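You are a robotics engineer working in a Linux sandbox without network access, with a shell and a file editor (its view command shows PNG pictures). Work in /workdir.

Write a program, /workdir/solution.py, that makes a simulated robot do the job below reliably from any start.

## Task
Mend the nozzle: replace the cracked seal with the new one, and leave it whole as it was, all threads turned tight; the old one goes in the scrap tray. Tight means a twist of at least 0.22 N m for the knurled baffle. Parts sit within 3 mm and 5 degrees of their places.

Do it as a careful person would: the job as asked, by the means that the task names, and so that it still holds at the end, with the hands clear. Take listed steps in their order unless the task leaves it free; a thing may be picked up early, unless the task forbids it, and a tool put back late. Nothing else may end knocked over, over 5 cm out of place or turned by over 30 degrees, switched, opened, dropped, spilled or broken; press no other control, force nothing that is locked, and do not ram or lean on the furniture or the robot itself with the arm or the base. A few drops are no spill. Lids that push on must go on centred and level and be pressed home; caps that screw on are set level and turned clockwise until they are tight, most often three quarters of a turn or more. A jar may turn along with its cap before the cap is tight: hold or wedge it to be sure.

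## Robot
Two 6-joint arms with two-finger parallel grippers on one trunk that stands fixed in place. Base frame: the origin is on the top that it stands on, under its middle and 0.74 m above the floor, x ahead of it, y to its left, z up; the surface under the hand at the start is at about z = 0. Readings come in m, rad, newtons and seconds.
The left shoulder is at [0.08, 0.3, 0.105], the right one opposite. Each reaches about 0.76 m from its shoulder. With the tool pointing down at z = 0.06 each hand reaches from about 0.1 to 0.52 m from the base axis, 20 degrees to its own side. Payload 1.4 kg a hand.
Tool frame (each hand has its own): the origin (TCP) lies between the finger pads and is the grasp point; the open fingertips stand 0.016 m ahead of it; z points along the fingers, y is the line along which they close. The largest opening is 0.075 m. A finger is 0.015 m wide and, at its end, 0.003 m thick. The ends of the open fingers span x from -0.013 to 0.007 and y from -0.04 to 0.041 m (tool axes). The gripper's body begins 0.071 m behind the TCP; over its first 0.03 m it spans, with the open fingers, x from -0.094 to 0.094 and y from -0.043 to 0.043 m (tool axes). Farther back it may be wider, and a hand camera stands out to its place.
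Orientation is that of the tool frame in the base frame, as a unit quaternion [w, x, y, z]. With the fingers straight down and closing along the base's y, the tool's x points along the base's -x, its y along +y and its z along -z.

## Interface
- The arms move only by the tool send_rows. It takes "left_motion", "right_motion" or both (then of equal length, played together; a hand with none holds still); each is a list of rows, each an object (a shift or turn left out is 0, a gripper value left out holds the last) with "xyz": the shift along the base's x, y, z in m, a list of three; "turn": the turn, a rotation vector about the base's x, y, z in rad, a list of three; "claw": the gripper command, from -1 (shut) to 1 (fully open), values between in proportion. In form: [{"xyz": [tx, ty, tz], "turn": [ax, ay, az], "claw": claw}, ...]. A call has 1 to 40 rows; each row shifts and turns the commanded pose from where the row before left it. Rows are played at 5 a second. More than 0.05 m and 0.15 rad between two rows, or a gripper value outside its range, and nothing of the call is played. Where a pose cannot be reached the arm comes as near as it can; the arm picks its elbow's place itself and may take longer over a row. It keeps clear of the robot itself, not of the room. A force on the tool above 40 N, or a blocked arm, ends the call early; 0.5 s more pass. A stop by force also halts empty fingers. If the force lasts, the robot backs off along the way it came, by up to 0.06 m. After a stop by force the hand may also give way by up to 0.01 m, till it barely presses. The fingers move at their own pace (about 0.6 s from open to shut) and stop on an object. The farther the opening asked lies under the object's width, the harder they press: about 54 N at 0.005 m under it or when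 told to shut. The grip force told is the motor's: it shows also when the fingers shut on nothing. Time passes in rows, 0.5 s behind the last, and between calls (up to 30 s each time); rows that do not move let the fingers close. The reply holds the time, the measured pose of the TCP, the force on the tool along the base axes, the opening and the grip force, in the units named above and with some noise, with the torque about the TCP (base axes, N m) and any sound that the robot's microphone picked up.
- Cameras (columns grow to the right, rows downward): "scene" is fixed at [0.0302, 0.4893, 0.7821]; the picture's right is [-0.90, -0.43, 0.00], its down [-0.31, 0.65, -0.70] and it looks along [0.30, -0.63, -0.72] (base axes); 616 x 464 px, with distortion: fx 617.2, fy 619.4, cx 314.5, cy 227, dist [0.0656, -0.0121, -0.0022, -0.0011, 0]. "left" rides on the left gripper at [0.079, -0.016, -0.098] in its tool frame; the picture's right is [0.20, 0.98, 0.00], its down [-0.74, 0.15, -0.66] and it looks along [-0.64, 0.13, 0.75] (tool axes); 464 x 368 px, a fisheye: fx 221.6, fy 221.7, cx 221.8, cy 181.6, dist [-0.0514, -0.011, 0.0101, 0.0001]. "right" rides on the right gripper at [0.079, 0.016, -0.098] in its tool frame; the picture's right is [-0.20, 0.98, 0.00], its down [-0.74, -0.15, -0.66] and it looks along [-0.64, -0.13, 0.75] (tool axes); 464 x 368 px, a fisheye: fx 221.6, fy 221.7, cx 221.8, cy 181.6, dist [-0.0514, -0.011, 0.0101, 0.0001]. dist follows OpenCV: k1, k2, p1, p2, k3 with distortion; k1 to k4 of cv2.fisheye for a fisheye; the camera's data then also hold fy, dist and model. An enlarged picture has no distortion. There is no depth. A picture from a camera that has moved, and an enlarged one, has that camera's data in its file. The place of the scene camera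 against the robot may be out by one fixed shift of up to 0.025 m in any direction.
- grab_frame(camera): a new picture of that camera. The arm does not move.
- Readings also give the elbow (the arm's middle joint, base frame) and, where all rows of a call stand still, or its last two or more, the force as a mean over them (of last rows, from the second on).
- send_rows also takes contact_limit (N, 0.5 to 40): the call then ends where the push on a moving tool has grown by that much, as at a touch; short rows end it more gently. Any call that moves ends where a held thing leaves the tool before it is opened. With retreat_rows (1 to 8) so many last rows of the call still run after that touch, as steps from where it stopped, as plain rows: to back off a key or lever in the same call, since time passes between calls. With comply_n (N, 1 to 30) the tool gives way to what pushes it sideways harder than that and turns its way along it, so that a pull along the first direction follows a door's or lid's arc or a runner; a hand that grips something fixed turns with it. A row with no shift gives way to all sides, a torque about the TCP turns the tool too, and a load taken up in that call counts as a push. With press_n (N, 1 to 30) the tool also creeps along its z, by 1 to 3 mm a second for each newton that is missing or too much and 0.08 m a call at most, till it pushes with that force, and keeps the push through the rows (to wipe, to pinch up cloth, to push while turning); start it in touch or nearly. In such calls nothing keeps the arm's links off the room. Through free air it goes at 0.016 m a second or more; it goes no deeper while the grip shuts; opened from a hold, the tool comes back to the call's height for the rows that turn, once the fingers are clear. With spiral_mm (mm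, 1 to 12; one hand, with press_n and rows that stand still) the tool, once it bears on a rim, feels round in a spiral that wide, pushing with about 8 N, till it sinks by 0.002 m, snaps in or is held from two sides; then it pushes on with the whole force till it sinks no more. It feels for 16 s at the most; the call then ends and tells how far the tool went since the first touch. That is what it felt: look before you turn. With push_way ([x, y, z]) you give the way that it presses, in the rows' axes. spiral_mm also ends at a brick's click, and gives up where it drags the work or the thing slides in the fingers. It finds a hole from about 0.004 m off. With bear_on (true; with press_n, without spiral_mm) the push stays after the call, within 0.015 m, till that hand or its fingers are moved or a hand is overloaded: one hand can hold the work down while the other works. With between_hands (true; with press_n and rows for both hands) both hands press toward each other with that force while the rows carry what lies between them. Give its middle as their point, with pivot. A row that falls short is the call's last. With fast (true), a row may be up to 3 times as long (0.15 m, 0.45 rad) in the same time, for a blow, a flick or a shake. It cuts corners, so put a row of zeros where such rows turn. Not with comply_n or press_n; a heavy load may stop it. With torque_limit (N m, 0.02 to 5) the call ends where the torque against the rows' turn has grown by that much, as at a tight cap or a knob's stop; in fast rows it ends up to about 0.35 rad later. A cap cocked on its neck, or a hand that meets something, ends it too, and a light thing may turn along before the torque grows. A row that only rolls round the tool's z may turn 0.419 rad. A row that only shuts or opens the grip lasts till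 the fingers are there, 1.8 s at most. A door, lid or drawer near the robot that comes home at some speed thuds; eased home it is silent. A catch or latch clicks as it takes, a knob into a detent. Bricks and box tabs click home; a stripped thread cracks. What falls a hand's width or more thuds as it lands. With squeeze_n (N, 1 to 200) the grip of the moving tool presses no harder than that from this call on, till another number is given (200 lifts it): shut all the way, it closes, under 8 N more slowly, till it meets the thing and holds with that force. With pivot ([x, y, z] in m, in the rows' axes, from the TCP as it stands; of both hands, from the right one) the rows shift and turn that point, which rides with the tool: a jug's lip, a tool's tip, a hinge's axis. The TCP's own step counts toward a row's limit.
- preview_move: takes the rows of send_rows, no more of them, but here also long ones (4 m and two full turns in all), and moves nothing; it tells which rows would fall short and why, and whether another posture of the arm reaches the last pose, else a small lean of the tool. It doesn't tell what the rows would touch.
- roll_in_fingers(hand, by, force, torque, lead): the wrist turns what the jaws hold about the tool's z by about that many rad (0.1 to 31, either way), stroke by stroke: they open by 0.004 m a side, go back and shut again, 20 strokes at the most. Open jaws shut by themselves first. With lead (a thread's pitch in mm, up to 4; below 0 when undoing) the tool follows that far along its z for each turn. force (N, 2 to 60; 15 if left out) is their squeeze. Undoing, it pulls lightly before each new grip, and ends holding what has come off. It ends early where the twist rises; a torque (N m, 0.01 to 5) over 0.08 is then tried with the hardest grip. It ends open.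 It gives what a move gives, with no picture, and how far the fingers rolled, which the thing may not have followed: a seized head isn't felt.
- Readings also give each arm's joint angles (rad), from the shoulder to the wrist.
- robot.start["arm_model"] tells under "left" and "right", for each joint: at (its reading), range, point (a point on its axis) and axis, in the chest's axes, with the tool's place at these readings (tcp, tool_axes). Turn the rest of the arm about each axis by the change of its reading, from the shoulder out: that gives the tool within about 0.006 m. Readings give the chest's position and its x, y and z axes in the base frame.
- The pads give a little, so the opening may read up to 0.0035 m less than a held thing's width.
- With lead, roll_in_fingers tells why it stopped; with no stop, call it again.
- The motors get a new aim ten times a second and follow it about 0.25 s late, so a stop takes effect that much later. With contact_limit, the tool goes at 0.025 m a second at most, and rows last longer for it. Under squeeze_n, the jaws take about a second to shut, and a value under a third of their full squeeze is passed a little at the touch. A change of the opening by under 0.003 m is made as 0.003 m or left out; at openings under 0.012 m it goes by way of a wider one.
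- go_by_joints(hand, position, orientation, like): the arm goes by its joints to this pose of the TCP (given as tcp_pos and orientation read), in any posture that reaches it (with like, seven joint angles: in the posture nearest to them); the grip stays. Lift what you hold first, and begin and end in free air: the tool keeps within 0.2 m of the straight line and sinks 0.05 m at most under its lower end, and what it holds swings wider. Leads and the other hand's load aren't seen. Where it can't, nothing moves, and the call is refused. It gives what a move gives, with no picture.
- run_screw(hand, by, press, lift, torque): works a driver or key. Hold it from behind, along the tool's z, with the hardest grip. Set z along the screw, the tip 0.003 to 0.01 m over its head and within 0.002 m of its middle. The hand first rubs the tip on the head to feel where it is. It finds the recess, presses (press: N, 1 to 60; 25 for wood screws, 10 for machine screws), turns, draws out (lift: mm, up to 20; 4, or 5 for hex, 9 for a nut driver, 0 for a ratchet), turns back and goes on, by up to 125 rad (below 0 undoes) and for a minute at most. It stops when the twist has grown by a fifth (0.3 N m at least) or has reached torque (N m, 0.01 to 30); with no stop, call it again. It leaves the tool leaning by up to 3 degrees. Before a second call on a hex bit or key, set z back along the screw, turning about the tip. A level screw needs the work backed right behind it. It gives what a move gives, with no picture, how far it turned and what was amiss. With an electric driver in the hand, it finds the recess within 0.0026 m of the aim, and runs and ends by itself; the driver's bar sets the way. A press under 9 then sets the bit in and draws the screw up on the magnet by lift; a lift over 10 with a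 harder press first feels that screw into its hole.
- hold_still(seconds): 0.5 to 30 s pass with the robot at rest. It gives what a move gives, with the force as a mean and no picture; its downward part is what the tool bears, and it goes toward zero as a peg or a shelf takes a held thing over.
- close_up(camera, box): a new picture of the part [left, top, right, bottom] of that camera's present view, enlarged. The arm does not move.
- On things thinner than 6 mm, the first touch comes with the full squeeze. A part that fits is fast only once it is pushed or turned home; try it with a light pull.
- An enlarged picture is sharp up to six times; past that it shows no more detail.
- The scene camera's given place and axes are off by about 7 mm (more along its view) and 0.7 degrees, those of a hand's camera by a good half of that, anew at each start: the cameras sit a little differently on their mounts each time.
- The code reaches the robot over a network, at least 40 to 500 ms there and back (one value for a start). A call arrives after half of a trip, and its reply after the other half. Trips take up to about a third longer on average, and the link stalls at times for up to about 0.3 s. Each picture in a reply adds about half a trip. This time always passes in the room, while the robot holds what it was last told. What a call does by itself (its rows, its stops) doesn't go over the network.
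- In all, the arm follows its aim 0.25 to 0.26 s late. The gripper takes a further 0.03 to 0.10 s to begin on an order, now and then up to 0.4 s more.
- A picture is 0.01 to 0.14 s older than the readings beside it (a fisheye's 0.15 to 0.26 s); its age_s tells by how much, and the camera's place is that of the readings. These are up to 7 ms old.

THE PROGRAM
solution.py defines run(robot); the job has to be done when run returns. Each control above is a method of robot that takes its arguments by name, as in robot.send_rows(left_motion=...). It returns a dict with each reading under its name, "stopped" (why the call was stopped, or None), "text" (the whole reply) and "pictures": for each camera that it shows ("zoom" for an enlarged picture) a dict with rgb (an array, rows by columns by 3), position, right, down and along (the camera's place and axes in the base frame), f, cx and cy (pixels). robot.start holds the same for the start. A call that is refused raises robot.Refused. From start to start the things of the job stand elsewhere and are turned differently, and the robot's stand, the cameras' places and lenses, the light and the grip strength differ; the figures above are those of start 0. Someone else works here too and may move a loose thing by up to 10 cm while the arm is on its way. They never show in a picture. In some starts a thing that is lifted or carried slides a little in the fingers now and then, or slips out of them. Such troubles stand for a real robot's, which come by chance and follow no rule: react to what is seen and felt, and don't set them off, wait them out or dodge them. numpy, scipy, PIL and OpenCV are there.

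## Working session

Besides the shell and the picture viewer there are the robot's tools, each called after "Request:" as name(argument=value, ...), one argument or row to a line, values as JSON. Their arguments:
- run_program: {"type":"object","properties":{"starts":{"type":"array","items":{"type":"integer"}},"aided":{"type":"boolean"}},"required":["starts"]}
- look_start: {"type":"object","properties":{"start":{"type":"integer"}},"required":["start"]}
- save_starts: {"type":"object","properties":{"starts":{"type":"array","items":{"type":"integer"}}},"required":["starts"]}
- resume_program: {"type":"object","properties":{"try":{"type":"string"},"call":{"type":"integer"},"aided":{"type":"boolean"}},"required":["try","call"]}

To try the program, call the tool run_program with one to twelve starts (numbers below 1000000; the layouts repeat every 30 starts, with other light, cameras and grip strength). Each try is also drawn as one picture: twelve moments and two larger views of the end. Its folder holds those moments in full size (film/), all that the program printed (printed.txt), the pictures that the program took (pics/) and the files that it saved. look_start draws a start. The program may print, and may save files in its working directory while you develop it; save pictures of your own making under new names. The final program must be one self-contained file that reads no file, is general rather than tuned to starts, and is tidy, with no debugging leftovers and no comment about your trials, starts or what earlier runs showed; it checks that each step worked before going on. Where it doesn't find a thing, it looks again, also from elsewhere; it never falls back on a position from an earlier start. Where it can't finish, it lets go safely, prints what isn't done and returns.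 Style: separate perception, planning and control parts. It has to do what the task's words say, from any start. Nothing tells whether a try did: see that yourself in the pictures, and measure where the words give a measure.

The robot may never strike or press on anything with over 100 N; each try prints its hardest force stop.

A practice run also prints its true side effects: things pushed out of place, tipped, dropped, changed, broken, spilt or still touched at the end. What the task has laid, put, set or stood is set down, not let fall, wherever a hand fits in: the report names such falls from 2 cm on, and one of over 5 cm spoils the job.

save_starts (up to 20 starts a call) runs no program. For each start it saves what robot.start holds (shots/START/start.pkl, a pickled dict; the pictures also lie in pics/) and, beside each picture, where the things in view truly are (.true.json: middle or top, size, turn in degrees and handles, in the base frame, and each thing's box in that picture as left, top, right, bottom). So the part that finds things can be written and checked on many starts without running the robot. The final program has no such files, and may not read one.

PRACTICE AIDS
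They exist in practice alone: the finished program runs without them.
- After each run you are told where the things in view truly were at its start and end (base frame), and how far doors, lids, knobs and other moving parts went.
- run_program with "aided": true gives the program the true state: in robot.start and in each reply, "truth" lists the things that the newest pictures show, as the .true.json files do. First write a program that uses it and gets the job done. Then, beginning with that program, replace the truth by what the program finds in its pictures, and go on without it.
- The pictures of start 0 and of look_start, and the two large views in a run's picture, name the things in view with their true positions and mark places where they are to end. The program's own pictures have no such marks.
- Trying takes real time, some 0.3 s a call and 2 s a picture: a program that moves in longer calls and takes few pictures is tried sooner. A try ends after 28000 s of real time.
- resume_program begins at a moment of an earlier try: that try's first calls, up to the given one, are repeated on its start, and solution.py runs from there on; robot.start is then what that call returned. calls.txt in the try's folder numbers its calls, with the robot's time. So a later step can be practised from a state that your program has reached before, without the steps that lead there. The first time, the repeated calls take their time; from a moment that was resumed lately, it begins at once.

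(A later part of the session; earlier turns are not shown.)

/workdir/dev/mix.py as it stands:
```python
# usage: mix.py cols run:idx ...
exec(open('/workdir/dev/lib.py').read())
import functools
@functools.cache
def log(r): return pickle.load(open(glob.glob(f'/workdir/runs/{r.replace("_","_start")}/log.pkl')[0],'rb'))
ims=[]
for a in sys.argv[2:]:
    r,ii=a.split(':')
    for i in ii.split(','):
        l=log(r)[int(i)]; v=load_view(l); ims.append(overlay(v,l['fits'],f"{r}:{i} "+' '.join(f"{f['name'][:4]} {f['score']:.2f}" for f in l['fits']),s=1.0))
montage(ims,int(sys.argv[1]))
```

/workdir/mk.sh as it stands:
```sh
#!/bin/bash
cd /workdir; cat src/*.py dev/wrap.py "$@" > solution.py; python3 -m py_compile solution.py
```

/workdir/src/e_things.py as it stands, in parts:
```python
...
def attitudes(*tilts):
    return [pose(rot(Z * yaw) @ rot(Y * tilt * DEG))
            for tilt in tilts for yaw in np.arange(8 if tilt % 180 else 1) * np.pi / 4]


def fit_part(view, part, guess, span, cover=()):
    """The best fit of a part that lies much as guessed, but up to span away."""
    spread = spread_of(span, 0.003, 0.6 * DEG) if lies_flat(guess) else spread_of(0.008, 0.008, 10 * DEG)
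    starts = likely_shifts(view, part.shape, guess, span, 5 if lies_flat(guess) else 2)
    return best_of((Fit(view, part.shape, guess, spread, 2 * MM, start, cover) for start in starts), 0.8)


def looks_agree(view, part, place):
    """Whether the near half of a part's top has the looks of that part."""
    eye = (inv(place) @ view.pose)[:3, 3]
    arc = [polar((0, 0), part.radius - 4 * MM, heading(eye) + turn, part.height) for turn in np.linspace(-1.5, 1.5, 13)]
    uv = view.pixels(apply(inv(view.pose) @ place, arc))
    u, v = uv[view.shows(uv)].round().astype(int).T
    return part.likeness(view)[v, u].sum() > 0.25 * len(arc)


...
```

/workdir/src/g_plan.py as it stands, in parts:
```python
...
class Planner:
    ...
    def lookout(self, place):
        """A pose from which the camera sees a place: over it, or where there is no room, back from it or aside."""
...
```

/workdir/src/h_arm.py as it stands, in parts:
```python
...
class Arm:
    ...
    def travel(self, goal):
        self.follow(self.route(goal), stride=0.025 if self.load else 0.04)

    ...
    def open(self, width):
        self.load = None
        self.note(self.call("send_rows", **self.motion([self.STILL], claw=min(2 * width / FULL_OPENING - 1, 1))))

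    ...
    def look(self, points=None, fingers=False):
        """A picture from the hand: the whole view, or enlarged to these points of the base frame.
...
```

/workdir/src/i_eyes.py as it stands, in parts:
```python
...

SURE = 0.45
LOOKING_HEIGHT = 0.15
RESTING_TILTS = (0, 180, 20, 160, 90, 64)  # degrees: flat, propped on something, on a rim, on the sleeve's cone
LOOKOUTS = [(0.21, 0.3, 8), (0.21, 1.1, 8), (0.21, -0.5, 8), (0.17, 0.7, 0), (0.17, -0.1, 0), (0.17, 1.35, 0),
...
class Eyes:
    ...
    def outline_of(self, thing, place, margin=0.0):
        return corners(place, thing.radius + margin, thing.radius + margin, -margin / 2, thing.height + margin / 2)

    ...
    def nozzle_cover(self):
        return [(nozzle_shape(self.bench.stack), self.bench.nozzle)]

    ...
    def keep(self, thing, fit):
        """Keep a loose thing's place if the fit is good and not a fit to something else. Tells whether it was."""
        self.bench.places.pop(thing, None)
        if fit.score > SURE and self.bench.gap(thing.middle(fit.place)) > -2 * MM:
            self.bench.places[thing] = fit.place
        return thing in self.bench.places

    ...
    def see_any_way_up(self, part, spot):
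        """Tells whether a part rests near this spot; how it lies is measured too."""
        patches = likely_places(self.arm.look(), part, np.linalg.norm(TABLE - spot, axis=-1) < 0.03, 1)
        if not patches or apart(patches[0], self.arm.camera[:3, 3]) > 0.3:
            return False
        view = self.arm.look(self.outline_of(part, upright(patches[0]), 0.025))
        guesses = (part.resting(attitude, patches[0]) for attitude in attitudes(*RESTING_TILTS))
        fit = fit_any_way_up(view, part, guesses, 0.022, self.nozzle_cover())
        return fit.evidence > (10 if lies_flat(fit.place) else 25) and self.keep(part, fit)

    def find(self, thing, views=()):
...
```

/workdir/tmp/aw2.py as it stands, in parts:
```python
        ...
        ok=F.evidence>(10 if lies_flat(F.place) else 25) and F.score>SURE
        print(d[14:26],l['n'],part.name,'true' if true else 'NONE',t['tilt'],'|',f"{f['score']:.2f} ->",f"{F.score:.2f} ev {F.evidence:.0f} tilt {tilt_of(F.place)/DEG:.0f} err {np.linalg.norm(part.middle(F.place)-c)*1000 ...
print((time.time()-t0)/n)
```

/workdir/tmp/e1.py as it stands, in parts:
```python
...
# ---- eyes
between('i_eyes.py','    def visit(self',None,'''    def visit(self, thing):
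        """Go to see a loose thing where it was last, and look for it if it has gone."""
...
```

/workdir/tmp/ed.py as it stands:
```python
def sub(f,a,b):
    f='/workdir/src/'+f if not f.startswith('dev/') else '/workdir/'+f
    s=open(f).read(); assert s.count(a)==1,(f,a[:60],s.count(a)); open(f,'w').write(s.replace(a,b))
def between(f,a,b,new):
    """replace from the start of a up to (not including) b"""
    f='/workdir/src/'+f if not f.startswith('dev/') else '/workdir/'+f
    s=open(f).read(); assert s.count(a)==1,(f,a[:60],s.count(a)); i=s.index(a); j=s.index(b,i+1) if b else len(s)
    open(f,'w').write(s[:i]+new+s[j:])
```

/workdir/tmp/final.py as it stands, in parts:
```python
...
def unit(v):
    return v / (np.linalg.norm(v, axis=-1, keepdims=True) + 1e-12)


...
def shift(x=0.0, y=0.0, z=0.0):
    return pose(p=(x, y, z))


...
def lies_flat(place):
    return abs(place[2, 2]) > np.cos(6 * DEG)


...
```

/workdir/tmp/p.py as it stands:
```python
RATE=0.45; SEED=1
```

```bash
cd /workdir && paste <(cut -c1-100 tmp/o16) <(cut -d'>' -f2 tmp/o24) | sed 's/_start/_/'
```

```text
036_118 50 flow ring NONE 0 | 0.34 -> 0.34 ev -21 tilt 89 err 117 -	 0.34 ev -21 tilt 89 err 117 -
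036_118 52 flow ring NONE 0 | 0.49 -> 0.74 ev 59 tilt 62 err 247 OK	 0.74 ev 59 tilt 62 err 247 OK
036_122 63 flow ring NONE 0 | 0.66 -> 0.75 ev 62 tilt 64 err 184 OK	 0.75 ev 62 tilt 64 err 184 OK
036_122 65 flow ring NONE 0 | 0.41 -> 0.46 ev -4 tilt 89 err 195 -	 0.48 ev -2 tilt 67 err 203 -
036_122 67 flow ring NONE 0 | 0.21 -> 0.76 ev 63 tilt 63 err 181 OK	 0.76 ev 63 tilt 63 err 181 OK
036_123 75 toothed ring NONE 0 | 0.37 -> 0.90 ev 65 tilt 115 err 395 OK	 0.90 ev 65 tilt 115 err 395 OK
038_130 56 flow ring NONE 180 | 0.32 -> 0.38 ev -16 tilt 62 err 255 -	 0.41 ev -11 tilt 63 err 251 -
038_130 60 flow ring NONE 180 | 0.78 -> 0.73 ev 57 tilt 64 err 135 OK	 0.73 ev 57 tilt 64 err 135 OK
038_130 62 flow ring NONE 180 | 0.49 -> 0.43 ev 3 tilt 88 err 102 -	 0.43 ev 3 tilt 88 err 102 -
038_130 100 flow ring NONE 0 | 0.80 -> 0.69 ev 34 tilt 64 err 178 OK	 0.69 ev 34 tilt 64 err 178 OK
038_130 102 flow ring NONE 0 | 0.75 -> 0.74 ev 59 tilt 65 err 177 OK	 0.74 ev 59 tilt 65 err 177 OK
038_130 108 flow ring NONE 0 | 0.56 -> 0.76 ev 63 tilt 65 err 178 OK	 0.76 ev 63 tilt 65 err 178 OK
038_132 74 pattern sleeve true 63 | 0.19 -> 0.90 ev 122 tilt 63 err 4 OK	 0.93 ev 129 tilt 63 err 4 OK
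038_132 76 pattern sleeve true 63 | 0.29 -> 0.90 ev 122 tilt 63 err 4 OK	 0.91 ev 124 tilt 63 err 4 OK
038_132 79 pattern sleeve true 63 | 0.22 -> 0.90 ev 121 tilt 63 err 5 OK	 0.90 ev 121 tilt 63 err 4 OK
038_136 93 toothed ring NONE 0 | 0.16 -> 0.81 ev 51 tilt 116 err 150 OK	 0.81 ev 51 tilt 116 err 150 OK
038_137 78 pattern sleeve NONE 0 | 0.50 -> 0.50 ev -1 tilt 180 err 264 -	 0.50 ev -1 tilt 180 err 264 -
8.16234918201671	11.766003805048326
```

```bash
cd /workdir && python3 dev/mix.py 3 036_122:63,67 038_130:60,100,102 036_123:75 038_136:93 036_118:52 038_137:78; grep -A7 "fit #63 \|fit #67 " runs/036_start122/dev.txt | cut -c1-170 | head -12; grep -A3 "fit #60 \|fit #100 \|fit #102 " runs/038_start130/dev.txt | cut -c1-170
```

```text
[256  475.4]    fit #63 flow ring 0.66 [ 284.7 -107.    37.3] tilt[-55.8  -0.1] yaw -178 T103 true[ 132. -161.    0.] yaw -109.0 tilt 0
[260  481.0]    fit #65 flow ring 0.41 [271.5 -35.1  35.6] tilt[-1.4 57.3] yaw 90 T89 true[ 132. -161.    0.] yaw -109.0 tilt 0
[264  486.7]    fit #67 flow ring 0.21 [281.7 -96.6  -0.6] tilt[0.1 0. ] yaw -0 T0 true[ 132. -161.    0.] yaw -109.0 tilt 0
[271  494.8]    fit #70 flow ring 0.79 [ 274.8 -133.    26.2] tilt[54.3 -0.2] yaw 179 T72 true[ 132. -161.    0.] yaw -109.0 tilt 0
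[275  500.4]    fit #72 flow ring 0.80 [ 288.3 -114.1   31.2] tilt[-55.2   0.9] yaw 179 T106 true[ 132. -161.    0.] yaw -109.0 tilt 0
[279  505.8]    fit #74 flow ring 0.48 [275.8 -27.8  26.8] tilt[  1.1 -57.3] yaw -89 T89 true[ 132. -161.    0.] yaw -109.0 tilt 0
[285  513.5]    fit #77 flow ring 0.78 [ 132.9 -160.2    0.6] tilt[ 0.2 -0.1] yaw 0 T0 true[ 132. -161.    0.] yaw -109.0 tilt 0
[285  513.5] == pick_up flow ring
[289  518.3]    fit #78 flow ring 0.80 [ 133.9 -156.2    0.1] tilt[-0.1 -0.7] yaw -0 T1 true[ 132. -161.    0.] yaw -109.0 tilt 0
[291  520.1]    fit #79 flow ring 0.75 [ 130.2 -159.2    1.1] tilt[ 0.3 -0.3] yaw 0 T0 true[ 132. -161.    0.] yaw -109.0 tilt 0
[252  555.8]    fit #60 flow ring 0.78 [ 275.5 -112.7   26.9] tilt[54.8 -1.4] yaw -1 T73 true[ 182. -138.    0.] yaw -114.0 tilt 180
[256  563.0]    fit #62 flow ring 0.49 [ 269.3 -113.5   28.7] tilt[57.2  0.9] yaw 0 T87 true[ 182. -138.    0.] yaw -114.0 tilt 180
[266  586.3]    fit #66 flow ring 0.29 [ 271.5 -107.5   24.8] tilt[57.3 -1.4] yaw -1 T89 true[ 182. -138.    0.] yaw -114.0 tilt 180
[270  594.2]    fit #68 flow ring 0.78 [ 275.2 -106.1   26.7] tilt[54.9 -1.3] yaw 178 T73 true[ 182. -138.    0.] yaw -114.0 tilt 180
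--
[394  842.3]    fit #100 flow ring 0.80 [ 275.3 -113.4   26.8] tilt[54.8 -1.4] yaw -1 T73 true[ 134. -120.    0.] yaw 44.0 tilt 0
[398  849.0]    fit #102 flow ring 0.75 [ 273.7 -114.6   30. ] tilt[55.4 -1. ] yaw -1 T75 true[ 134. -120.    0.] yaw 44.0 tilt 0
[398  849.0] == pick_up flow ring
[399  854.4] !! pick_up there is no room for the hand with the flow ring gap 0.0699
[399  854.4] == get_clear flow ring
```

View /workdir/tmp/a.png

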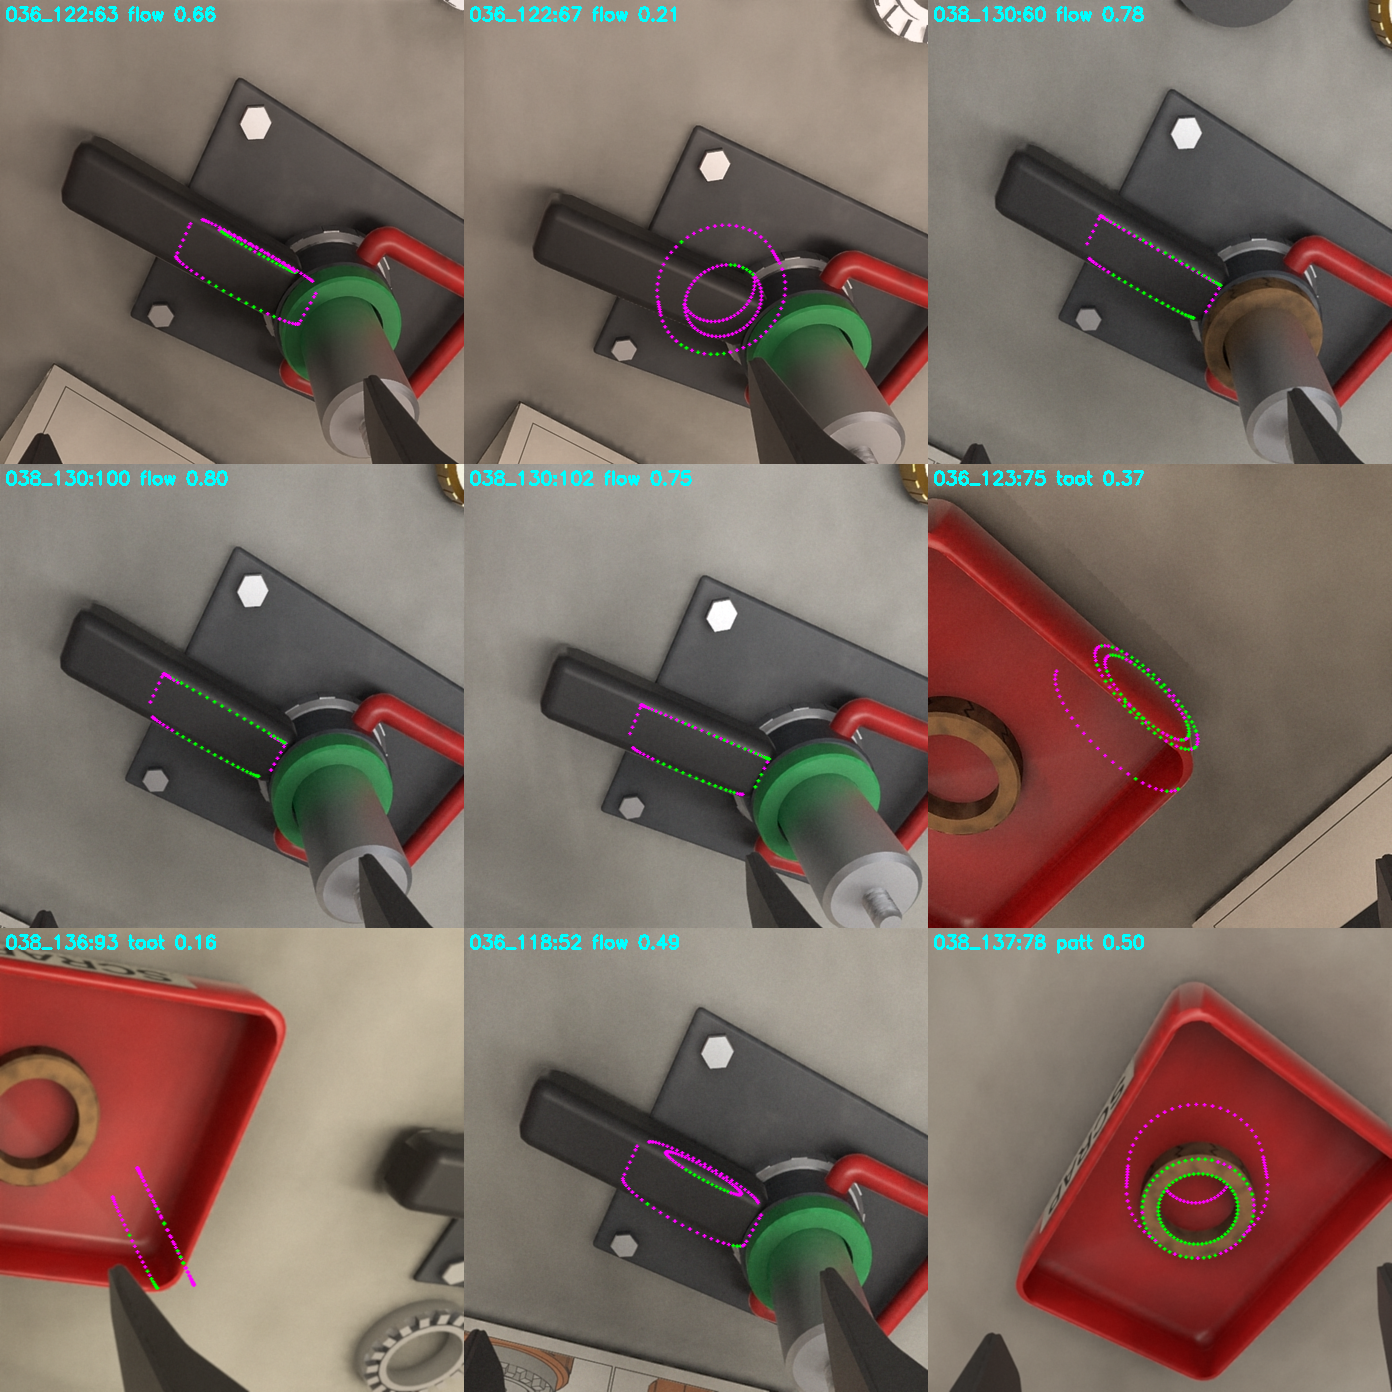

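```bash
cd /workdir && python3 - <<'E'
import sys
sys.path.insert(0,'tmp')
from ed import *
sub('e_things.py','''for yaw in np.arange(8 if tilt % 180 else 1) * np.pi / 4]''','''for yaw in np.arange(16 if tilt % 180 else 1) * np.pi / 8]''')
sub('e_things.py','''def looks_agree(''','''def facing(fit):
    """How squarely the camera sees a part's top (1) or its foot (-1)."""
    return -unit(fit.in_camera[:3, 3]) @ fit.in_camera[:3, 2]


def looks_agree(''')
sub('i_eyes.py','''        return fit.evidence > (10 if lies_flat(fit.place) else 25) and self.keep(part, fit)
''','''        if fit.score > SURE and abs(facing(fit)) < EDGE_ON:
            aside = 0.09 * np.sign(facing(fit)) * unit(fit.place[:3, 2] * [1, 1, 0])
            self.arm.travel(self.planner.lookout(shift(*aside) @ fit.place))
            view = self.arm.look(self.outline_of(part, fit.place, 0.015))
            fit = fit_part(view, part, fit.place, 0.008, self.nozzle_cover())
        plain = fit.evidence > (10 if lies_flat(fit.place) else 25) and abs(facing(fit)) > EDGE_ON
        return plain and self.keep(part, fit)
''')
sub('i_eyes.py','''SURE = 0.45
''','''SURE = 0.45
EDGE_ON = 0.15  # a ring that faces the camera less than this looks like any two straight edges
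''')
s=open('tmp/aw2.py').read().replace("ev {F.evidence:.0f}","ev {F.evidence:.0f} facing {facing(F):.2f}")
open('tmp/aw2.py','w').write(s)
E
export OMP_NUM_THREADS=1 OPENBLAS_NUM_THREADS=1; python3 tmp/aw2.py 16 | sed 's/_start/_/'
```

```text
036_118 50 flow ring NONE 0 | 0.34 -> 0.34 ev -21 facing -0.10 tilt 89 err 117 -
036_118 52 flow ring NONE 0 | 0.49 -> 0.74 ev 59 facing 0.06 tilt 62 err 247 OK
036_122 63 flow ring NONE 0 | 0.66 -> 0.75 ev 62 facing 0.06 tilt 64 err 184 OK
036_122 65 flow ring NONE 0 | 0.41 -> 0.46 ev -4 facing -0.22 tilt 89 err 195 -
036_122 67 flow ring NONE 0 | 0.21 -> 0.76 ev 63 facing 0.06 tilt 63 err 181 OK
036_123 75 toothed ring NONE 0 | 0.37 -> 0.90 ev 65 facing 0.00 tilt 115 err 395 OK
038_130 56 flow ring NONE 180 | 0.32 -> 0.38 ev -16 facing -0.19 tilt 62 err 255 -
038_130 60 flow ring NONE 180 | 0.78 -> 0.73 ev 57 facing 0.06 tilt 64 err 135 OK
038_130 62 flow ring NONE 180 | 0.49 -> 0.43 ev 3 facing -0.17 tilt 88 err 102 -
038_130 100 flow ring NONE 0 | 0.80 -> 0.69 ev 34 facing 0.06 tilt 64 err 178 OK
038_130 102 flow ring NONE 0 | 0.75 -> 0.74 ev 59 facing 0.06 tilt 65 err 177 OK
038_130 108 flow ring NONE 0 | 0.56 -> 0.76 ev 63 facing 0.06 tilt 65 err 178 OK
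038_132 74 pattern sleeve true 63 | 0.19 -> 0.90 ev 122 facing 0.19 tilt 63 err 4 OK
038_132 76 pattern sleeve true 63 | 0.29 -> 0.90 ev 122 facing 0.23 tilt 63 err 4 OK
038_132 79 pattern sleeve true 63 | 0.22 -> 0.90 ev 121 facing 0.16 tilt 63 err 5 OK
038_136 93 toothed ring NONE 0 | 0.16 -> 0.81 ev 51 facing 0.00 tilt 116 err 150 OK
038_137 78 pattern sleeve NONE 0 | 0.50 -> 0.50 ev -1 facing -0.85 tilt 180 err 264 -
7.730349077897913
```

```bash
cd /workdir && echo "RATE=0.55; SEED=2" > tmp/p.py && ./mk.sh tmp/p.py dev/t7.py
```

```text
(no output)
```

Request:
run_program(
  starts=[139,140,141,142,143,144,145,146,147,148,149,150],
  aided=true,
)

```text
start 139: the program ran to its end; ended at 981 s after 513 calls; force stops 0; side effects: none; picture: runs/039_start139/film.png
truly, at the start (base frame, m): new seal middle [0.379, -0.094, 0.006], turned 168.0 degrees; flow ring middle [0.23, -0.115, 0.054], turned -90.0 degrees; pattern sleeve middle [0.23, -0.115, 0.078], turned -90.0 degrees; toothed ring middle [0.23, -0.115, 0.1], turned -90.0 degrees; knurled baffle middle [0.23, -0.115, 0.114], turned -90.0 degrees; scrap tray top [0.235, -0.355, 0.004], turned -90.0 degrees; scrap tray middle [0.235, -0.355, 0.015], turned -90.0 degrees; leaflet middle [0.552, -0.046, 0.133], turned -86.0 degrees
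truly, at the end (base frame, m): new seal middle [0.229, -0.115, 0.041], turned -135.0 degrees; flow ring middle [0.23, -0.115, 0.054], turned -88.0 degrees; pattern sleeve middle [0.23, -0.115, 0.078], turned 1.0 degrees; toothed ring middle [0.23, -0.114, 0.1], turned -95.0 degrees; knurled baffle middle [0.23, -0.115, 0.114], turned -176.0 degrees; cracked seal middle [0.232, -0.359, 0.01], turned -135.0 degrees; scrap tray top [0.235, -0.361, 0.004], turned -90.0 degrees; scrap tray middle [0.235, -0.361, 0.015], turned -90.0 degrees; gauge rest middle [0.275, 0.75, 0.01], turned -90.0 degrees; leaflet middle [0.572, -0.043, 0.133], turned -81.0 degrees
Trying to take off the knurled baffle: the knurled baffle is not between the fingers.
Trying to take off the toothed ring: the toothed ring is not between the fingers.
Trying to take off the pattern sleeve: the pattern sleeve is not between the fingers.
Trying to put on the new seal: the new seal is no longer where it was.
Trying to put on the new seal: the new seal is not between the fingers.
Trying to put on the toothed ring: the arm was stopped on its way.
The nozzle is mended.
calls 513 pics 115 sim 981 cpu 139

start 140: the program ran to its end; ended at 917 s after 483 calls; force stops 0; side effects: none; picture: runs/039_start140/film.png
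truly, at the start (base frame, m): new seal middle [0.229, 0.067, 0.006], turned -37.0 degrees; flow ring middle [0.28, -0.115, 0.054], turned -90.0 degrees; pattern sleeve middle [0.28, -0.115, 0.078], turned -90.0 degrees; toothed ring middle [0.28, -0.115, 0.1], turned -90.0 degrees; knurled baffle middle [0.28, -0.115, 0.114], turned -90.0 degrees; cracked seal middle [0.28, -0.115, 0.042], turned -90.0 degrees; scrap tray top [0.285, -0.355, 0.004], turned -90.0 degrees; scrap tray middle [0.285, -0.355, 0.015], turned -90.0 degrees; leaflet middle [0.588, -0.096, 0.133], turned -86.0 degrees
truly, at the end (base frame, m): new seal middle [0.28, -0.115, 0.041], turned 2.0 degrees; flow ring middle [0.28, -0.114, 0.054], turned -170.0 degrees; pattern sleeve middle [0.281, -0.115, 0.078], turned -170.0 degrees; toothed ring middle [0.28, -0.115, 0.1], turned 123.0 degrees; knurled baffle middle [0.28, -0.115, 0.114], turned -162.0 degrees; cracked seal middle [0.283, -0.361, 0.01], turned -132.0 degrees; scrap tray top [0.284, -0.36, 0.004], turned -90.0 degrees; scrap tray middle [0.284, -0.36, 0.015], turned -90.0 degrees; gauge rest middle [0.325, 0.75, 0.01], turned -90.0 degrees; leaflet middle [0.588, -0.096, 0.133], turned -86.0 degrees
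Trying to take off the toothed ring: the toothed ring is not between the fingers.
Trying to take off the pattern sleeve: the pattern sleeve is not between the fingers.
Trying to put on the flow ring: the flow ring is not between the fingers.
Trying to put on the toothed ring: the toothed ring is not between the fingers.
The nozzle is mended.
calls 483 pics 119 sim 917 cpu 166

start 141: the program ran to its end; ended at 1224 s after 553 calls; force stops 2, the hardest at 54 N; side effects: nz worn was dropped, not set down; picture: runs/039_start141/film.png
truly, at the start (base frame, m): new seal middle [0.163, -0.022, 0.006], turned -177.0 degrees; flow ring middle [0.23, -0.165, 0.054], turned -90.0 degrees; pattern sleeve middle [0.23, -0.165, 0.078], turned -90.0 degrees; toothed ring middle [0.23, -0.165, 0.1], turned -90.0 degrees; knurled baffle middle [0.23, -0.165, 0.114], turned -90.0 degrees; cracked seal middle [0.23, -0.165, 0.042], turned -90.0 degrees; scrap tray top [0.235, -0.405, 0.004], turned -90.0 degrees; leaflet middle [0.503, -0.275, 0.133], turned -103.0 degrees; scrap tray middle [0.235, -0.405, 0.015], turned -90.0 degrees; gauge rest middle [0.275, 0.7, 0.01], turned -90.0 degrees
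truly, at the end (base frame, m): 
Trying to take off the knurled baffle: the knurled baffle is not between the fingers.
Trying to take off the knurled baffle: the arm was stopped on its way.
Trying to take off the knurled baffle: the arm was stopped on its way.
Trying to take off the knurled baffle: the arm was stopped on its way.
Trying to take off the knurled baffle: the arm was stopped on its way.
Trying to take off the knurled baffle: the arm was stopped on its way.
Trying to put the cracked seal in the scrap tray: the cracked seal is not between the fingers.
Trying to put the cracked seal in the scrap tray: the cracked seal was not found.
Trying to put the cracked seal in the scrap tray: there is no room for the hand with the cracked seal.
Trying to put the cracked seal in the scrap tray: there is no room for the hand with the cracked seal.
Trying to put the cracked seal in the scrap tray: there is no room for the hand with the cracked seal.
Trying to put the cracked seal in the scrap tray: there is no room for the hand with the cracked seal.
Trying to put the cracked seal in the scrap tray: there is no room for the hand with the cracked seal.
Trying to put the cracked seal in the scrap tray: the cracked seal was not found.
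Stopped: no way was found to put the cracked seal in the scrap tray. Not done: put the cracked seal in the scrap tray; put on the new seal; put on the flow ring; put on the pattern sleeve; put on the toothed ring; put on the knurled baffle; turn the baffle tight; see that the cracked seal is still in the tray.
calls 553 pics 194 sim 1224 cpu 447

start 142: the program ran to its end; ended at 1137 s after 485 calls; force stops 0; side effects: none; picture: runs/039_start142/film.png
truly, at the start (base frame, m): new seal middle [0.152, -0.034, 0.006], turned 122.0 degrees; flow ring middle [0.28, -0.065, 0.054], turned -90.0 degrees; pattern sleeve middle [0.28, -0.065, 0.078], turned -90.0 degrees; toothed ring middle [0.28, -0.065, 0.1], turned -90.0 degrees; knurled baffle middle [0.28, -0.065, 0.114], turned -90.0 degrees; cracked seal middle [0.28, -0.065, 0.042], turned -90.0 degrees; scrap tray top [0.285, -0.305, 0.004], turned -90.0 degrees; scrap tray middle [0.285, -0.305, 0.015], turned -90.0 degrees; leaflet middle [0.595, -0.064, 0.133], turned -94.0 degrees
truly, at the end (base frame, m): new seal middle [0.28, -0.066, 0.041], turned 174.0 degrees; flow ring middle [0.28, -0.066, 0.054], turned -88.0 degrees; pattern sleeve middle [0.28, -0.065, 0.078], turned 31.0 degrees; toothed ring middle [0.279, -0.065, 0.1], turned -116.0 degrees; knurled baffle middle [0.28, -0.065, 0.114], turned -177.0 degrees; cracked seal middle [0.283, -0.312, 0.01], turned -134.0 degrees; scrap tray top [0.285, -0.311, 0.004], turned -90.0 degrees; scrap tray middle [0.285, -0.311, 0.015], turned -90.0 degrees; gauge rest middle [0.325, 0.8, 0.01], turned -90.0 degrees; leaflet middle [0.605, -0.062, 0.133], turned -92.0 degrees
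Trying to take off the knurled baffle: the knurled baffle is not between the fingers.
Trying to take off the toothed ring: the toothed ring is not between the fingers.
Trying to take off the pattern sleeve: the pattern sleeve is not between the fingers.
Trying to put on the new seal: the new seal is not between the fingers.
The nozzle is mended.
calls 485 pics 111 sim 1137 cpu 178

start 143: the program ran to its end; ended at 682 s after 339 calls; force stops 0; side effects: none; picture: runs/039_start143/film.png
truly, at the start (base frame, m): new seal middle [0.207, 0.0, 0.006], turned 138.0 degrees; flow ring middle [0.23, -0.115, 0.054], turned -90.0 degrees; pattern sleeve middle [0.23, -0.115, 0.078], turned -90.0 degrees; toothed ring middle [0.23, -0.115, 0.1], turned -90.0 degrees; knurled baffle middle [0.23, -0.115, 0.114], turned -90.0 degrees; cracked seal middle [0.23, -0.115, 0.042], turned -90.0 degrees; scrap tray top [0.235, -0.355, 0.004], turned -90.0 degrees; scrap tray middle [0.235, -0.355, 0.015], turned -90.0 degrees; leaflet middle [0.522, -0.079, 0.133], turned -94.0 degrees
truly, at the end (base frame, m): new seal middle [0.23, -0.116, 0.041], turned -176.0 degrees; flow ring middle [0.23, -0.115, 0.054], turned -90.0 degrees; pattern sleeve middle [0.231, -0.115, 0.078], turned -89.0 degrees; toothed ring middle [0.23, -0.114, 0.1], turned -88.0 degrees; knurled baffle middle [0.23, -0.115, 0.114], turned -165.0 degrees; cracked seal middle [0.232, -0.358, 0.01], turned -136.0 degrees; scrap tray top [0.235, -0.359, 0.004], turned -90.0 degrees; scrap tray middle [0.235, -0.359, 0.015], turned -90.0 degrees; leaflet middle [0.522, -0.079, 0.133], turned -94.0 degrees
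The nozzle is mended.
calls 339 pics 72 sim 682 cpu 74

start 144: the simulator could not run this start; take another

start 145: the program ran to its end; ended at 1735 s after 926 calls; force stops 0; side effects: none; picture: runs/039_start145/film.png
truly, at the start (base frame, m): new seal middle [0.331, -0.258, 0.006], turned -111.0 degrees; flow ring middle [0.315, -0.131, 0.054], turned -45.0 degrees; pattern sleeve middle [0.315, -0.131, 0.078], turned -45.0 degrees; toothed ring middle [0.315, -0.131, 0.1], turned -45.0 degrees; knurled baffle middle [0.315, -0.131, 0.114], turned -45.0 degrees; cracked seal middle [0.315, -0.131, 0.042], turned -45.0 degrees; scrap tray top [0.488, -0.297, 0.004], turned -45.0 degrees; scrap tray middle [0.488, -0.297, 0.015], turned -45.0 degrees; leaflet middle [0.598, 0.048, 0.133], turned -44.0 degrees
truly, at the end (base frame, m): new seal middle [0.239, -0.017, 0.006], turned -107.0 degrees; flow ring middle [0.226, 0.084, 0.008], turned -31.0 degrees; pattern sleeve middle [0.227, -0.221, 0.016], turned -48.0 degrees; toothed ring middle [0.065, -0.033, 0.023], turned -28.0 degrees; knurled baffle middle [0.374, -0.032, 0.008], turned 137.0 degrees; cracked seal middle [0.487, -0.298, 0.01], turned -45.0 degrees; scrap tray top [0.488, -0.297, 0.004], turned -45.0 degrees; scrap tray middle [0.488, -0.297, 0.015], turned -45.0 degrees
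Trying to take off the knurled baffle: the knurled baffle is not between the fingers.
Trying to take off the toothed ring: the toothed ring is not between the fingers.
Trying to take off the toothed ring: the toothed ring is not where it was set down.
Trying to take off the flow ring: the flow ring is not between the fingers.
Trying to take off the flow ring: the flow ring is no longer where it was.
Trying to take off the flow ring: the flow ring is no longer where it was.
Trying to take off the flow ring: the flow ring is no longer where it was.
Trying to take off the flow ring: the flow ring is no longer where it was.
Trying to take off the flow ring: the flow ring is no longer where it was.
Trying to put on the new seal: the new seal is no longer where it was.
Trying to put on the new seal: the new seal was not found.
Trying to put on the new seal: the new seal was not found.
Trying to put on the new seal: the new seal was not found.
Trying to put on the new seal: the new seal was not found.
Trying to put on the new seal: the new seal was not found.
Trying to put on the new seal: the new seal was not found.
Trying to put on the new seal: the new seal was not found.
Stopped: no way was found to put on the new seal. Not done: put on the new seal; put on the flow ring; put on the pattern sleeve; put on the toothed ring; put on the knurled baffle; turn the baffle tight; see that the cracked seal is still in the tray.
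calls 926 pics 338 sim 1735 cpu 505

start 146: the program ran to its end; ended at 1663 s after 671 calls; force stops 0; side effects: none; picture: runs/039_start146/film.png
truly, at the start (base frame, m): new seal middle [0.34, 0.04, 0.006], turned 38.0 degrees; flow ring middle [0.23, -0.115, 0.054], turned -90.0 degrees; pattern sleeve middle [0.23, -0.115, 0.078], turned -90.0 degrees; toothed ring middle [0.23, -0.115, 0.1], turned -90.0 degrees; knurled baffle middle [0.23, -0.115, 0.114], turned -90.0 degrees; cracked seal middle [0.23, -0.115, 0.042], turned -90.0 degrees; scrap tray top [0.235, -0.355, 0.004], turned -90.0 degrees; scrap tray middle [0.235, -0.355, 0.015], turned -90.0 degrees; leaflet middle [0.558, -0.031, 0.133], turned -89.0 degrees
truly, at the end (base frame, m): new seal middle [0.34, 0.04, 0.006], turned 38.0 degrees; flow ring middle [0.23, -0.115, 0.054], turned -90.0 degrees; pattern sleeve middle [0.23, -0.115, 0.078], turned -90.0 degrees; knurled baffle middle [0.35, -0.131, 0.008], turned -136.0 degrees; cracked seal middle [0.23, -0.115, 0.041], turned -90.0 degrees; scrap tray top [0.235, -0.355, 0.004], turned -90.0 degrees; scrap tray middle [0.235, -0.355, 0.015], turned -90.0 degrees; leaflet middle [0.558, -0.031, 0.133], turned -89.0 degrees
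Trying to take off the toothed ring: the toothed ring is not between the fingers.
Trying to take off the toothed ring: the toothed ring is no longer where it was.
Trying to take off the toothed ring: the arm was stopped on its way.
Trying to take off the toothed ring: the arm was stopped on its way.
Trying to take off the toothed ring: the toothed ring was not found.
Trying to take off the toothed ring: the toothed ring is no longer where it was.
Trying to take off the toothed ring: the toothed ring is no longer where it was.
Trying to take off the toothed ring: the toothed ring is no longer where it was.
Stopped: no way was found to take off the toothed ring. Not done: take off the toothed ring; take off the pattern sleeve; take off the flow ring; put the cracked seal in the scrap tray; put on the new seal; put on the flow ring; put on the pattern sleeve; put on the toothed ring; put on the knurled baffle; turn the baffle tight; see that the cracked seal is still in the tray.
calls 671 pics 258 sim 1663 cpu 678

start 147: the program ran to its end; ended at 936 s after 482 calls; force stops 0; side effects: none; picture: runs/039_start147/film.png
truly, at the start (base frame, m): new seal middle [0.243, 0.051, 0.006], turned 12.0 degrees; flow ring middle [0.28, -0.165, 0.054], turned -90.0 degrees; pattern sleeve middle [0.28, -0.165, 0.078], turned -90.0 degrees; toothed ring middle [0.28, -0.165, 0.1], turned -90.0 degrees; knurled baffle middle [0.28, -0.165, 0.114], turned -90.0 degrees; cracked seal middle [0.28, -0.165, 0.042], turned -90.0 degrees; scrap tray top [0.285, -0.405, 0.004], turned -90.0 degrees; scrap tray middle [0.285, -0.405, 0.015], turned -90.0 degrees; leaflet middle [0.529, -0.086, 0.133], turned -106.0 degrees; gauge rest middle [0.325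, 0.7, 0.01], turned -90.0 degrees
truly, at the end (base frame, m): new seal middle [0.28, -0.165, 0.041], turned 44.0 degrees; flow ring middle [0.28, -0.166, 0.054], turned -100.0 degrees; pattern sleeve middle [0.28, -0.166, 0.078], turned -92.0 degrees; toothed ring middle [0.28, -0.166, 0.1], turned -42.0 degrees; knurled baffle middle [0.28, -0.165, 0.114], turned 155.0 degrees; cracked seal middle [0.285, -0.413, 0.01], turned -85.0 degrees; scrap tray top [0.286, -0.413, 0.004], turned -90.0 degrees; scrap tray middle [0.286, -0.413, 0.015], turned -90.0 degrees; gauge rest middle [0.325, 0.7, 0.01], turned -90.0 degrees; leaflet middle [0.529, -0.086, 0.133], turned -106.0 degrees
Trying to take off the knurled baffle: the knurled baffle is not between the fingers.
Trying to put the cracked seal in the scrap tray: the cracked seal is not between the fingers.
Trying to put on the toothed ring: the toothed ring is not between the fingers.
Trying to put on the toothed ring: the toothed ring is not between the fingers.
The nozzle is mended.
calls 482 pics 112 sim 936 cpu 146

start 148: the program ran to its end; ended at 1274 s after 618 calls; force stops 0; side effects: none; picture: runs/039_start148/film.png
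truly, at the start (base frame, m): new seal middle [0.148, -0.171, 0.006], turned 47.0 degrees; flow ring middle [0.23, -0.115, 0.054], turned -90.0 degrees; pattern sleeve middle [0.23, -0.115, 0.078], turned -90.0 degrees; toothed ring middle [0.23, -0.115, 0.1], turned -90.0 degrees; knurled baffle middle [0.23, -0.115, 0.114], turned -90.0 degrees; cracked seal middle [0.23, -0.115, 0.042], turned -90.0 degrees; scrap tray top [0.235, -0.355, 0.004], turned -90.0 degrees; leaflet middle [0.437, -0.238, 0.133], turned -81.0 degrees; scrap tray middle [0.235, -0.355, 0.015], turned -90.0 degrees
truly, at the end (base frame, m): new seal middle [0.23, -0.115, 0.041], turned 93.0 degrees; flow ring middle [0.23, -0.116, 0.054], turned -30.0 degrees; pattern sleeve middle [0.23, -0.116, 0.078], turned -87.0 degrees; toothed ring middle [0.23, -0.116, 0.1], turned -8.0 degrees; cracked seal middle [0.232, -0.36, 0.01], turned -137.0 degrees; scrap tray top [0.234, -0.36, 0.004], turned -90.0 degrees; scrap tray middle [0.234, -0.36, 0.015], turned -90.0 degrees; leaflet middle [0.437, -0.238, 0.133], turned -81.0 degrees
Trying to put on the flow ring: the flow ring is no longer where it was.
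Trying to put on the toothed ring: the toothed ring is not between the fingers.
Trying to put on the knurled baffle: the knurled baffle is not between the fingers.
Trying to put on the knurled baffle: the knurled baffle is no longer where it was.
Trying to put on the knurled baffle: the knurled baffle was not found.
Trying to put on the knurled baffle: the knurled baffle was not found.
Trying to put on the knurled baffle: the knurled baffle was not found.
Trying to put on the knurled baffle: the knurled baffle was not found.
Trying to put on the knurled baffle: the knurled baffle was not found.
Trying to put on the knurled baffle: the knurled baffle was not found.
Stopped: no way was found to put on the knurled baffle. Not done: put on the knurled baffle; turn the baffle tight; see that the cracked seal is still in the tray.
calls 618 pics 178 sim 1274 cpu 237

start 149: the program ran to its end; ended at 908 s after 480 calls; force stops 0; side effects: none; picture: runs/039_start149/film.png
truly, at the start (base frame, m): new seal middle [0.304, 0.012, 0.006], turned -11.0 degrees; flow ring middle [0.23, -0.115, 0.054], turned -90.0 degrees; pattern sleeve middle [0.23, -0.115, 0.078], turned -90.0 degrees; toothed ring middle [0.23, -0.115, 0.1], turned -90.0 degrees; knurled baffle middle [0.23, -0.115, 0.114], turned -90.0 degrees; cracked seal middle [0.23, -0.115, 0.042], turned -90.0 degrees; scrap tray top [0.235, -0.355, 0.004], turned -90.0 degrees; scrap tray middle [0.235, -0.355, 0.015], turned -90.0 degrees; leaflet middle [0.516, -0.011, 0.133], turned -85.0 degrees
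truly, at the end (base frame, m): new seal middle [0.229, -0.115, 0.041], turned 33.0 degrees; flow ring middle [0.23, -0.116, 0.054], turned 115.0 degrees; pattern sleeve middle [0.23, -0.116, 0.078], turned -89.0 degrees; toothed ring middle [0.23, -0.115, 0.1], turned 33.0 degrees; knurled baffle middle [0.23, -0.115, 0.114], turned -160.0 degrees; cracked seal middle [0.233, -0.359, 0.01], turned -137.0 degrees; scrap tray top [0.234, -0.362, 0.004], turned -90.0 degrees; scrap tray middle [0.234, -0.362, 0.015], turned -90.0 degrees; leaflet middle [0.516, -0.011, 0.133], turned -85.0 degrees
Trying to take off the toothed ring: the toothed ring is not between the fingers.
Trying to take off the flow ring: the flow ring is not between the fingers.
Trying to put on the new seal: the new seal is not between the fingers.
Trying to put on the toothed ring: the toothed ring is not between the fingers.
The nozzle is mended.
calls 480 pics 111 sim 908 cpu 123

start 150: the program ran to its end; ended at 1293 s after 625 calls; force stops 0; side effects: none; picture: runs/039_start150/film.png
truly, at the start (base frame, m): new seal middle [0.266, 0.113, 0.006], turned -42.0 degrees; flow ring middle [0.28, -0.065, 0.054], turned -90.0 degrees; pattern sleeve middle [0.28, -0.065, 0.078], turned -90.0 degrees; toothed ring middle [0.28, -0.065, 0.1], turned -90.0 degrees; knurled baffle middle [0.28, -0.065, 0.114], turned -90.0 degrees; cracked seal middle [0.28, -0.065, 0.042], turned -90.0 degrees; scrap tray top [0.285, -0.305, 0.004], turned -90.0 degrees; scrap tray middle [0.285, -0.305, 0.015], turned -90.0 degrees; leaflet middle [0.526, -0.042, 0.133], turned -109.0 degrees
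truly, at the end (base frame, m): new seal middle [0.266, 0.113, 0.006], turned -42.0 degrees; flow ring middle [0.28, -0.065, 0.054], turned -90.0 degrees; pattern sleeve middle [0.28, -0.065, 0.078], turned -90.0 degrees; toothed ring middle [0.28, -0.065, 0.1], turned -90.0 degrees; knurled baffle middle [0.246, -0.089, 0.023], turned -18.0 degrees; cracked seal middle [0.28, -0.065, 0.041], turned -90.0 degrees; scrap tray top [0.285, -0.305, 0.004], turned -90.0 degrees; scrap tray middle [0.285, -0.305, 0.015], turned -90.0 degrees; leaflet middle [0.526, -0.042, 0.133], turned -109.0 degrees; gauge rest middle [0.325, 0.8, 0.01], turned -90.0 degrees
Trying to take off the knurled baffle: the knurled baffle is not between the fingers.
Trying to take off the knurled baffle: the knurled baffle was not found.
Trying to take off the knurled baffle: the knurled baffle was not found.
Trying to take off the knurled baffle: the knurled baffle was not found.
Trying to take off the knurled baffle: the knurled baffle was not found.
Trying to take off the knurled baffle: the knurled baffle was not found.
Trying to take off the knurled baffle: the knurled baffle was not found.
Trying to take off the knurled baffle: the knurled baffle was not found.
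Stopped: no way was found to take off the knurled baffle. Not done: take off the knurled baffle; take off the toothed ring; take off the pattern sleeve; take off the flow ring; put the cracked seal in the scrap tray; put on the new seal; put on the flow ring; put on the pattern sleeve; put on the toothed ring; put on the knurled baffle; turn the baffle tight; see that the cracked seal is still in the tray.
calls 625 pics 249 sim 1293 cpu 621
```

```bash
cd /workdir && grep -h ">>>>" runs/039_*/dev.txt | wc -l; f(){ sed 's/tilt\[[^]]*\] //' | cut -c1-175; }; awk '/>>>>/{f=1} f' runs/039_start141/dev.txt | grep -v "== \|held" | f | head -44; awk '/>>>> dropped ..cracked/{f=1} f' runs/039_start141/dev.txt | grep  "!!\|cracked seal 0.[5-9]" | f | head -12
```

```text
44
[ 78  181.3] >>>> dropped ('knurled baffle', 'take off the knurled baffle')
[ 79  185.7] !! set_down the knurled baffle is not between the fingers gap 0.0
[ 84  192.9]    fit #17 nozzle 0.50 [ 229.7 -161.1    0.1] yaw -90 T0 
[ 84  192.9]    fit #17 knurled baffle 0.15 [ 230.4 -161.1  100.5] yaw -90 T0 true[ 160. -164.    0.] yaw 172.0 tilt 180
[ 85  192.9]    fit #18 knurled baffle 0.51 [ 219.9 -155.4   92.9] yaw -68 T14 true[ 160. -164.    0.] yaw 172.0 tilt 180
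[ 90  212.3]    fit #21 knurled baffle 0.80 [ 159.4 -163.6   18.4] yaw -180 T180 true[ 160. -164.    0.] yaw 172.0 tilt 180
[ 92  214.8]    preview  row 8 (row 8: the arm would meet the robot's body; short by 0
[ 93  214.8]    preview  row 8 (row 8: the arm would meet the robot's body; short by 0
[ 94  214.8]    plan 504 cpu 0.8 [ 160.8 -168.6   19.9] yaw 105
[ 96  220.4]    fit #22 knurled baffle 0.86 [ 159.6 -161.4   17.5] yaw -180 T180 true[ 160. -164.    0.] yaw 172.0 tilt 180
[ 98  222.3]    fit #23 knurled baffle 0.86 [ 157.3 -160.9   16.5] yaw -180 T180 true[ 160. -164.    0.] yaw 172.0 tilt 180
[100  224.9]    stop send_rows {'fast': False} ['stops so far: 1, the hardest at 54 N', 'stopped in row 2 (right hand): the force on the tool passed '] z 0.0464 f [-2.5, -4.6,
[100  224.9] !! pick_up the arm was stopped on its way gap 0.0544
[101  226.6]    text ['stops so far: 1, the hardest at 54 N']
[102  231.0]    text ['stops so far: 1, the hardest at 54 N']
[104  235.7]    text ['stops so far: 1, the hardest at 54 N']
[105  235.7]    fit #25 nozzle 0.46 [ 229.5 -160.8    0.1] yaw -90 T1 
[105  235.7]    fit #25 knurled baffle 0.16 [ 230.1 -159.9  100.1] yaw -90 T1 true[ 160. -164.    0.] yaw 172.0 tilt 180
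[106  235.7]    fit #26 knurled baffle 0.62 [ 229.1 -161.6  107.2] yaw 90 T149 true[ 160. -164.    0.] yaw 172.0 tilt 180
[109  256.0]    text ['stops so far: 1, the hardest at 54 N']
[111  256.0]    fit #29 knurled baffle 0.78 [ 160.5 -164.1   18.6] yaw -180 T179 true[ 160. -164.    0.] yaw 172.0 tilt 180
[112  258.8]    text ['stops so far: 1, the hardest at 54 N']
[113  258.8]    preview  row 8 (row 8: the arm would meet the robot's body; short by 0
[114  258.8]    plan 504 cpu 0.6 [ 155.5 -164.    20.8] yaw -1
[115  266.0]    text ['stops so far: 1, the hardest at 54 N']
[116  266.0]    fit #30 knurled baffle 0.83 [ 159.  -152.4   20.4] yaw 180 T179 true[ 160. -164.    0.] yaw 172.0 tilt 180
[117  268.1]    text ['stops so far: 1, the hardest at 54 N']
[118  268.1]    fit #31 knurled baffle 0.85 [ 157.4 -154.    19.6] yaw -180 T179 true[ 160. -164.    0.] yaw 172.0 tilt 180
[119  269.6]    text ['stops so far: 1, the hardest at 54 N']
[120  271.4]    text ['stops so far: 1, the hardest at 54 N']
[121  272.3]    text ["right hand out of reach, approached as far as the arm can: row 1 (row 1: the arm would meet the robot's body; short by 0.003 m and 0.017 rad)", 'stops s
[121  272.3] !! pick_up the arm was stopped on its way gap 0.0547
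[122  273.2]    text ['stops so far: 1, the hardest at 54 N']
[123  277.9]    text ['stops so far: 1, the hardest at 54 N']
[125  283.1]    text ['stops so far: 1, the hardest at 54 N']
[126  283.1]    fit #33 nozzle 0.45 [ 229.7 -161.2    0. ] yaw -90 T0 
[126  283.1]    fit #33 knurled baffle 0.14 [ 230.5 -160.8  100. ] yaw -90 T1 true[ 160. -164.    0.] yaw 172.0 tilt 180
[127  283.1]    fit #34 knurled baffle 0.59 [ 227.9 -162.4  108.8] yaw 67 T150 true[ 160. -164.    0.] yaw 172.0 tilt 180
[130  302.2]    text ['stops so far: 1, the hardest at 54 N']
[132  302.2]    fit #37 knurled baffle 0.78 [ 159.9 -163.4   18.9] yaw -180 T179 true[ 160. -164.    0.] yaw 172.0 tilt 180
[133  304.6]    text ['stops so far: 1, the hardest at 54 N']
[134  304.6]    preview  row 8 (row 8: the arm would meet the robot's body; short by 0
[135  304.6]    plan 504 cpu 0.5 [ 154.9 -163.4   21. ] yaw -1
[136  311.9]    text ['stops so far: 1, the hardest at 54 N']
[289  608.2] !! scrap the cracked seal is not between the fingers gap 0.0
[303  640.1]    fit #88 cracked seal 0.53 [ 374.  -350.7   15.7] yaw 47 T89 true[ 230. -165.   36.] yaw -91.0 tilt 0
[333  717.0]    fit #100 cracked seal 0.51 [ 368.3 -351.5   24.6] yaw -111 T90 true[ 230. -165.   36.] yaw -91.0 tilt 0
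[342  736.1] !! find the cracked seal was not found gap 0.0634
[356  765.0]    fit #110 cracked seal 0.50 [ 373.9 -351.1   15.1] yaw 45 T89 true[ 230. -165.   36.] yaw -91.0 tilt 0
[363  780.7]    fit #113 cracked seal 0.64 [ 364.5 -358.7   20.5] yaw 47 T91 true[ 230. -165.   36.] yaw -91.0 tilt 0
[366  792.6]    fit #114 cracked seal 0.75 [ 364.8 -360.1   19.9] yaw 49 T91 true[ 230. -165.   36.] yaw -91.0 tilt 0
[367  793.8] !! pick_up there is no room for the hand with the cracked seal gap 0.0634
[415  898.4]    fit #135 cracked seal 0.71 [ 364.4 -359.9   20.8] yaw 57 T91 true[ 230. -165.   36.] yaw -91.0 tilt 0
[418  911.1]    fit #136 cracked seal 0.76 [ 364.2 -360.2   19.5] yaw 56 T91 true[ 230. -165.   36.] yaw -91.0 tilt 0
[419  912.4] !! pick_up there is no room for the hand with the cracked seal gap 0.0634
[433  937.1]    fit #143 cracked seal 0.72 [ 364.5 -359.7   20.4] yaw 44 T91 true[ 230. -165.   36.] yaw -91.0 tilt 0
```

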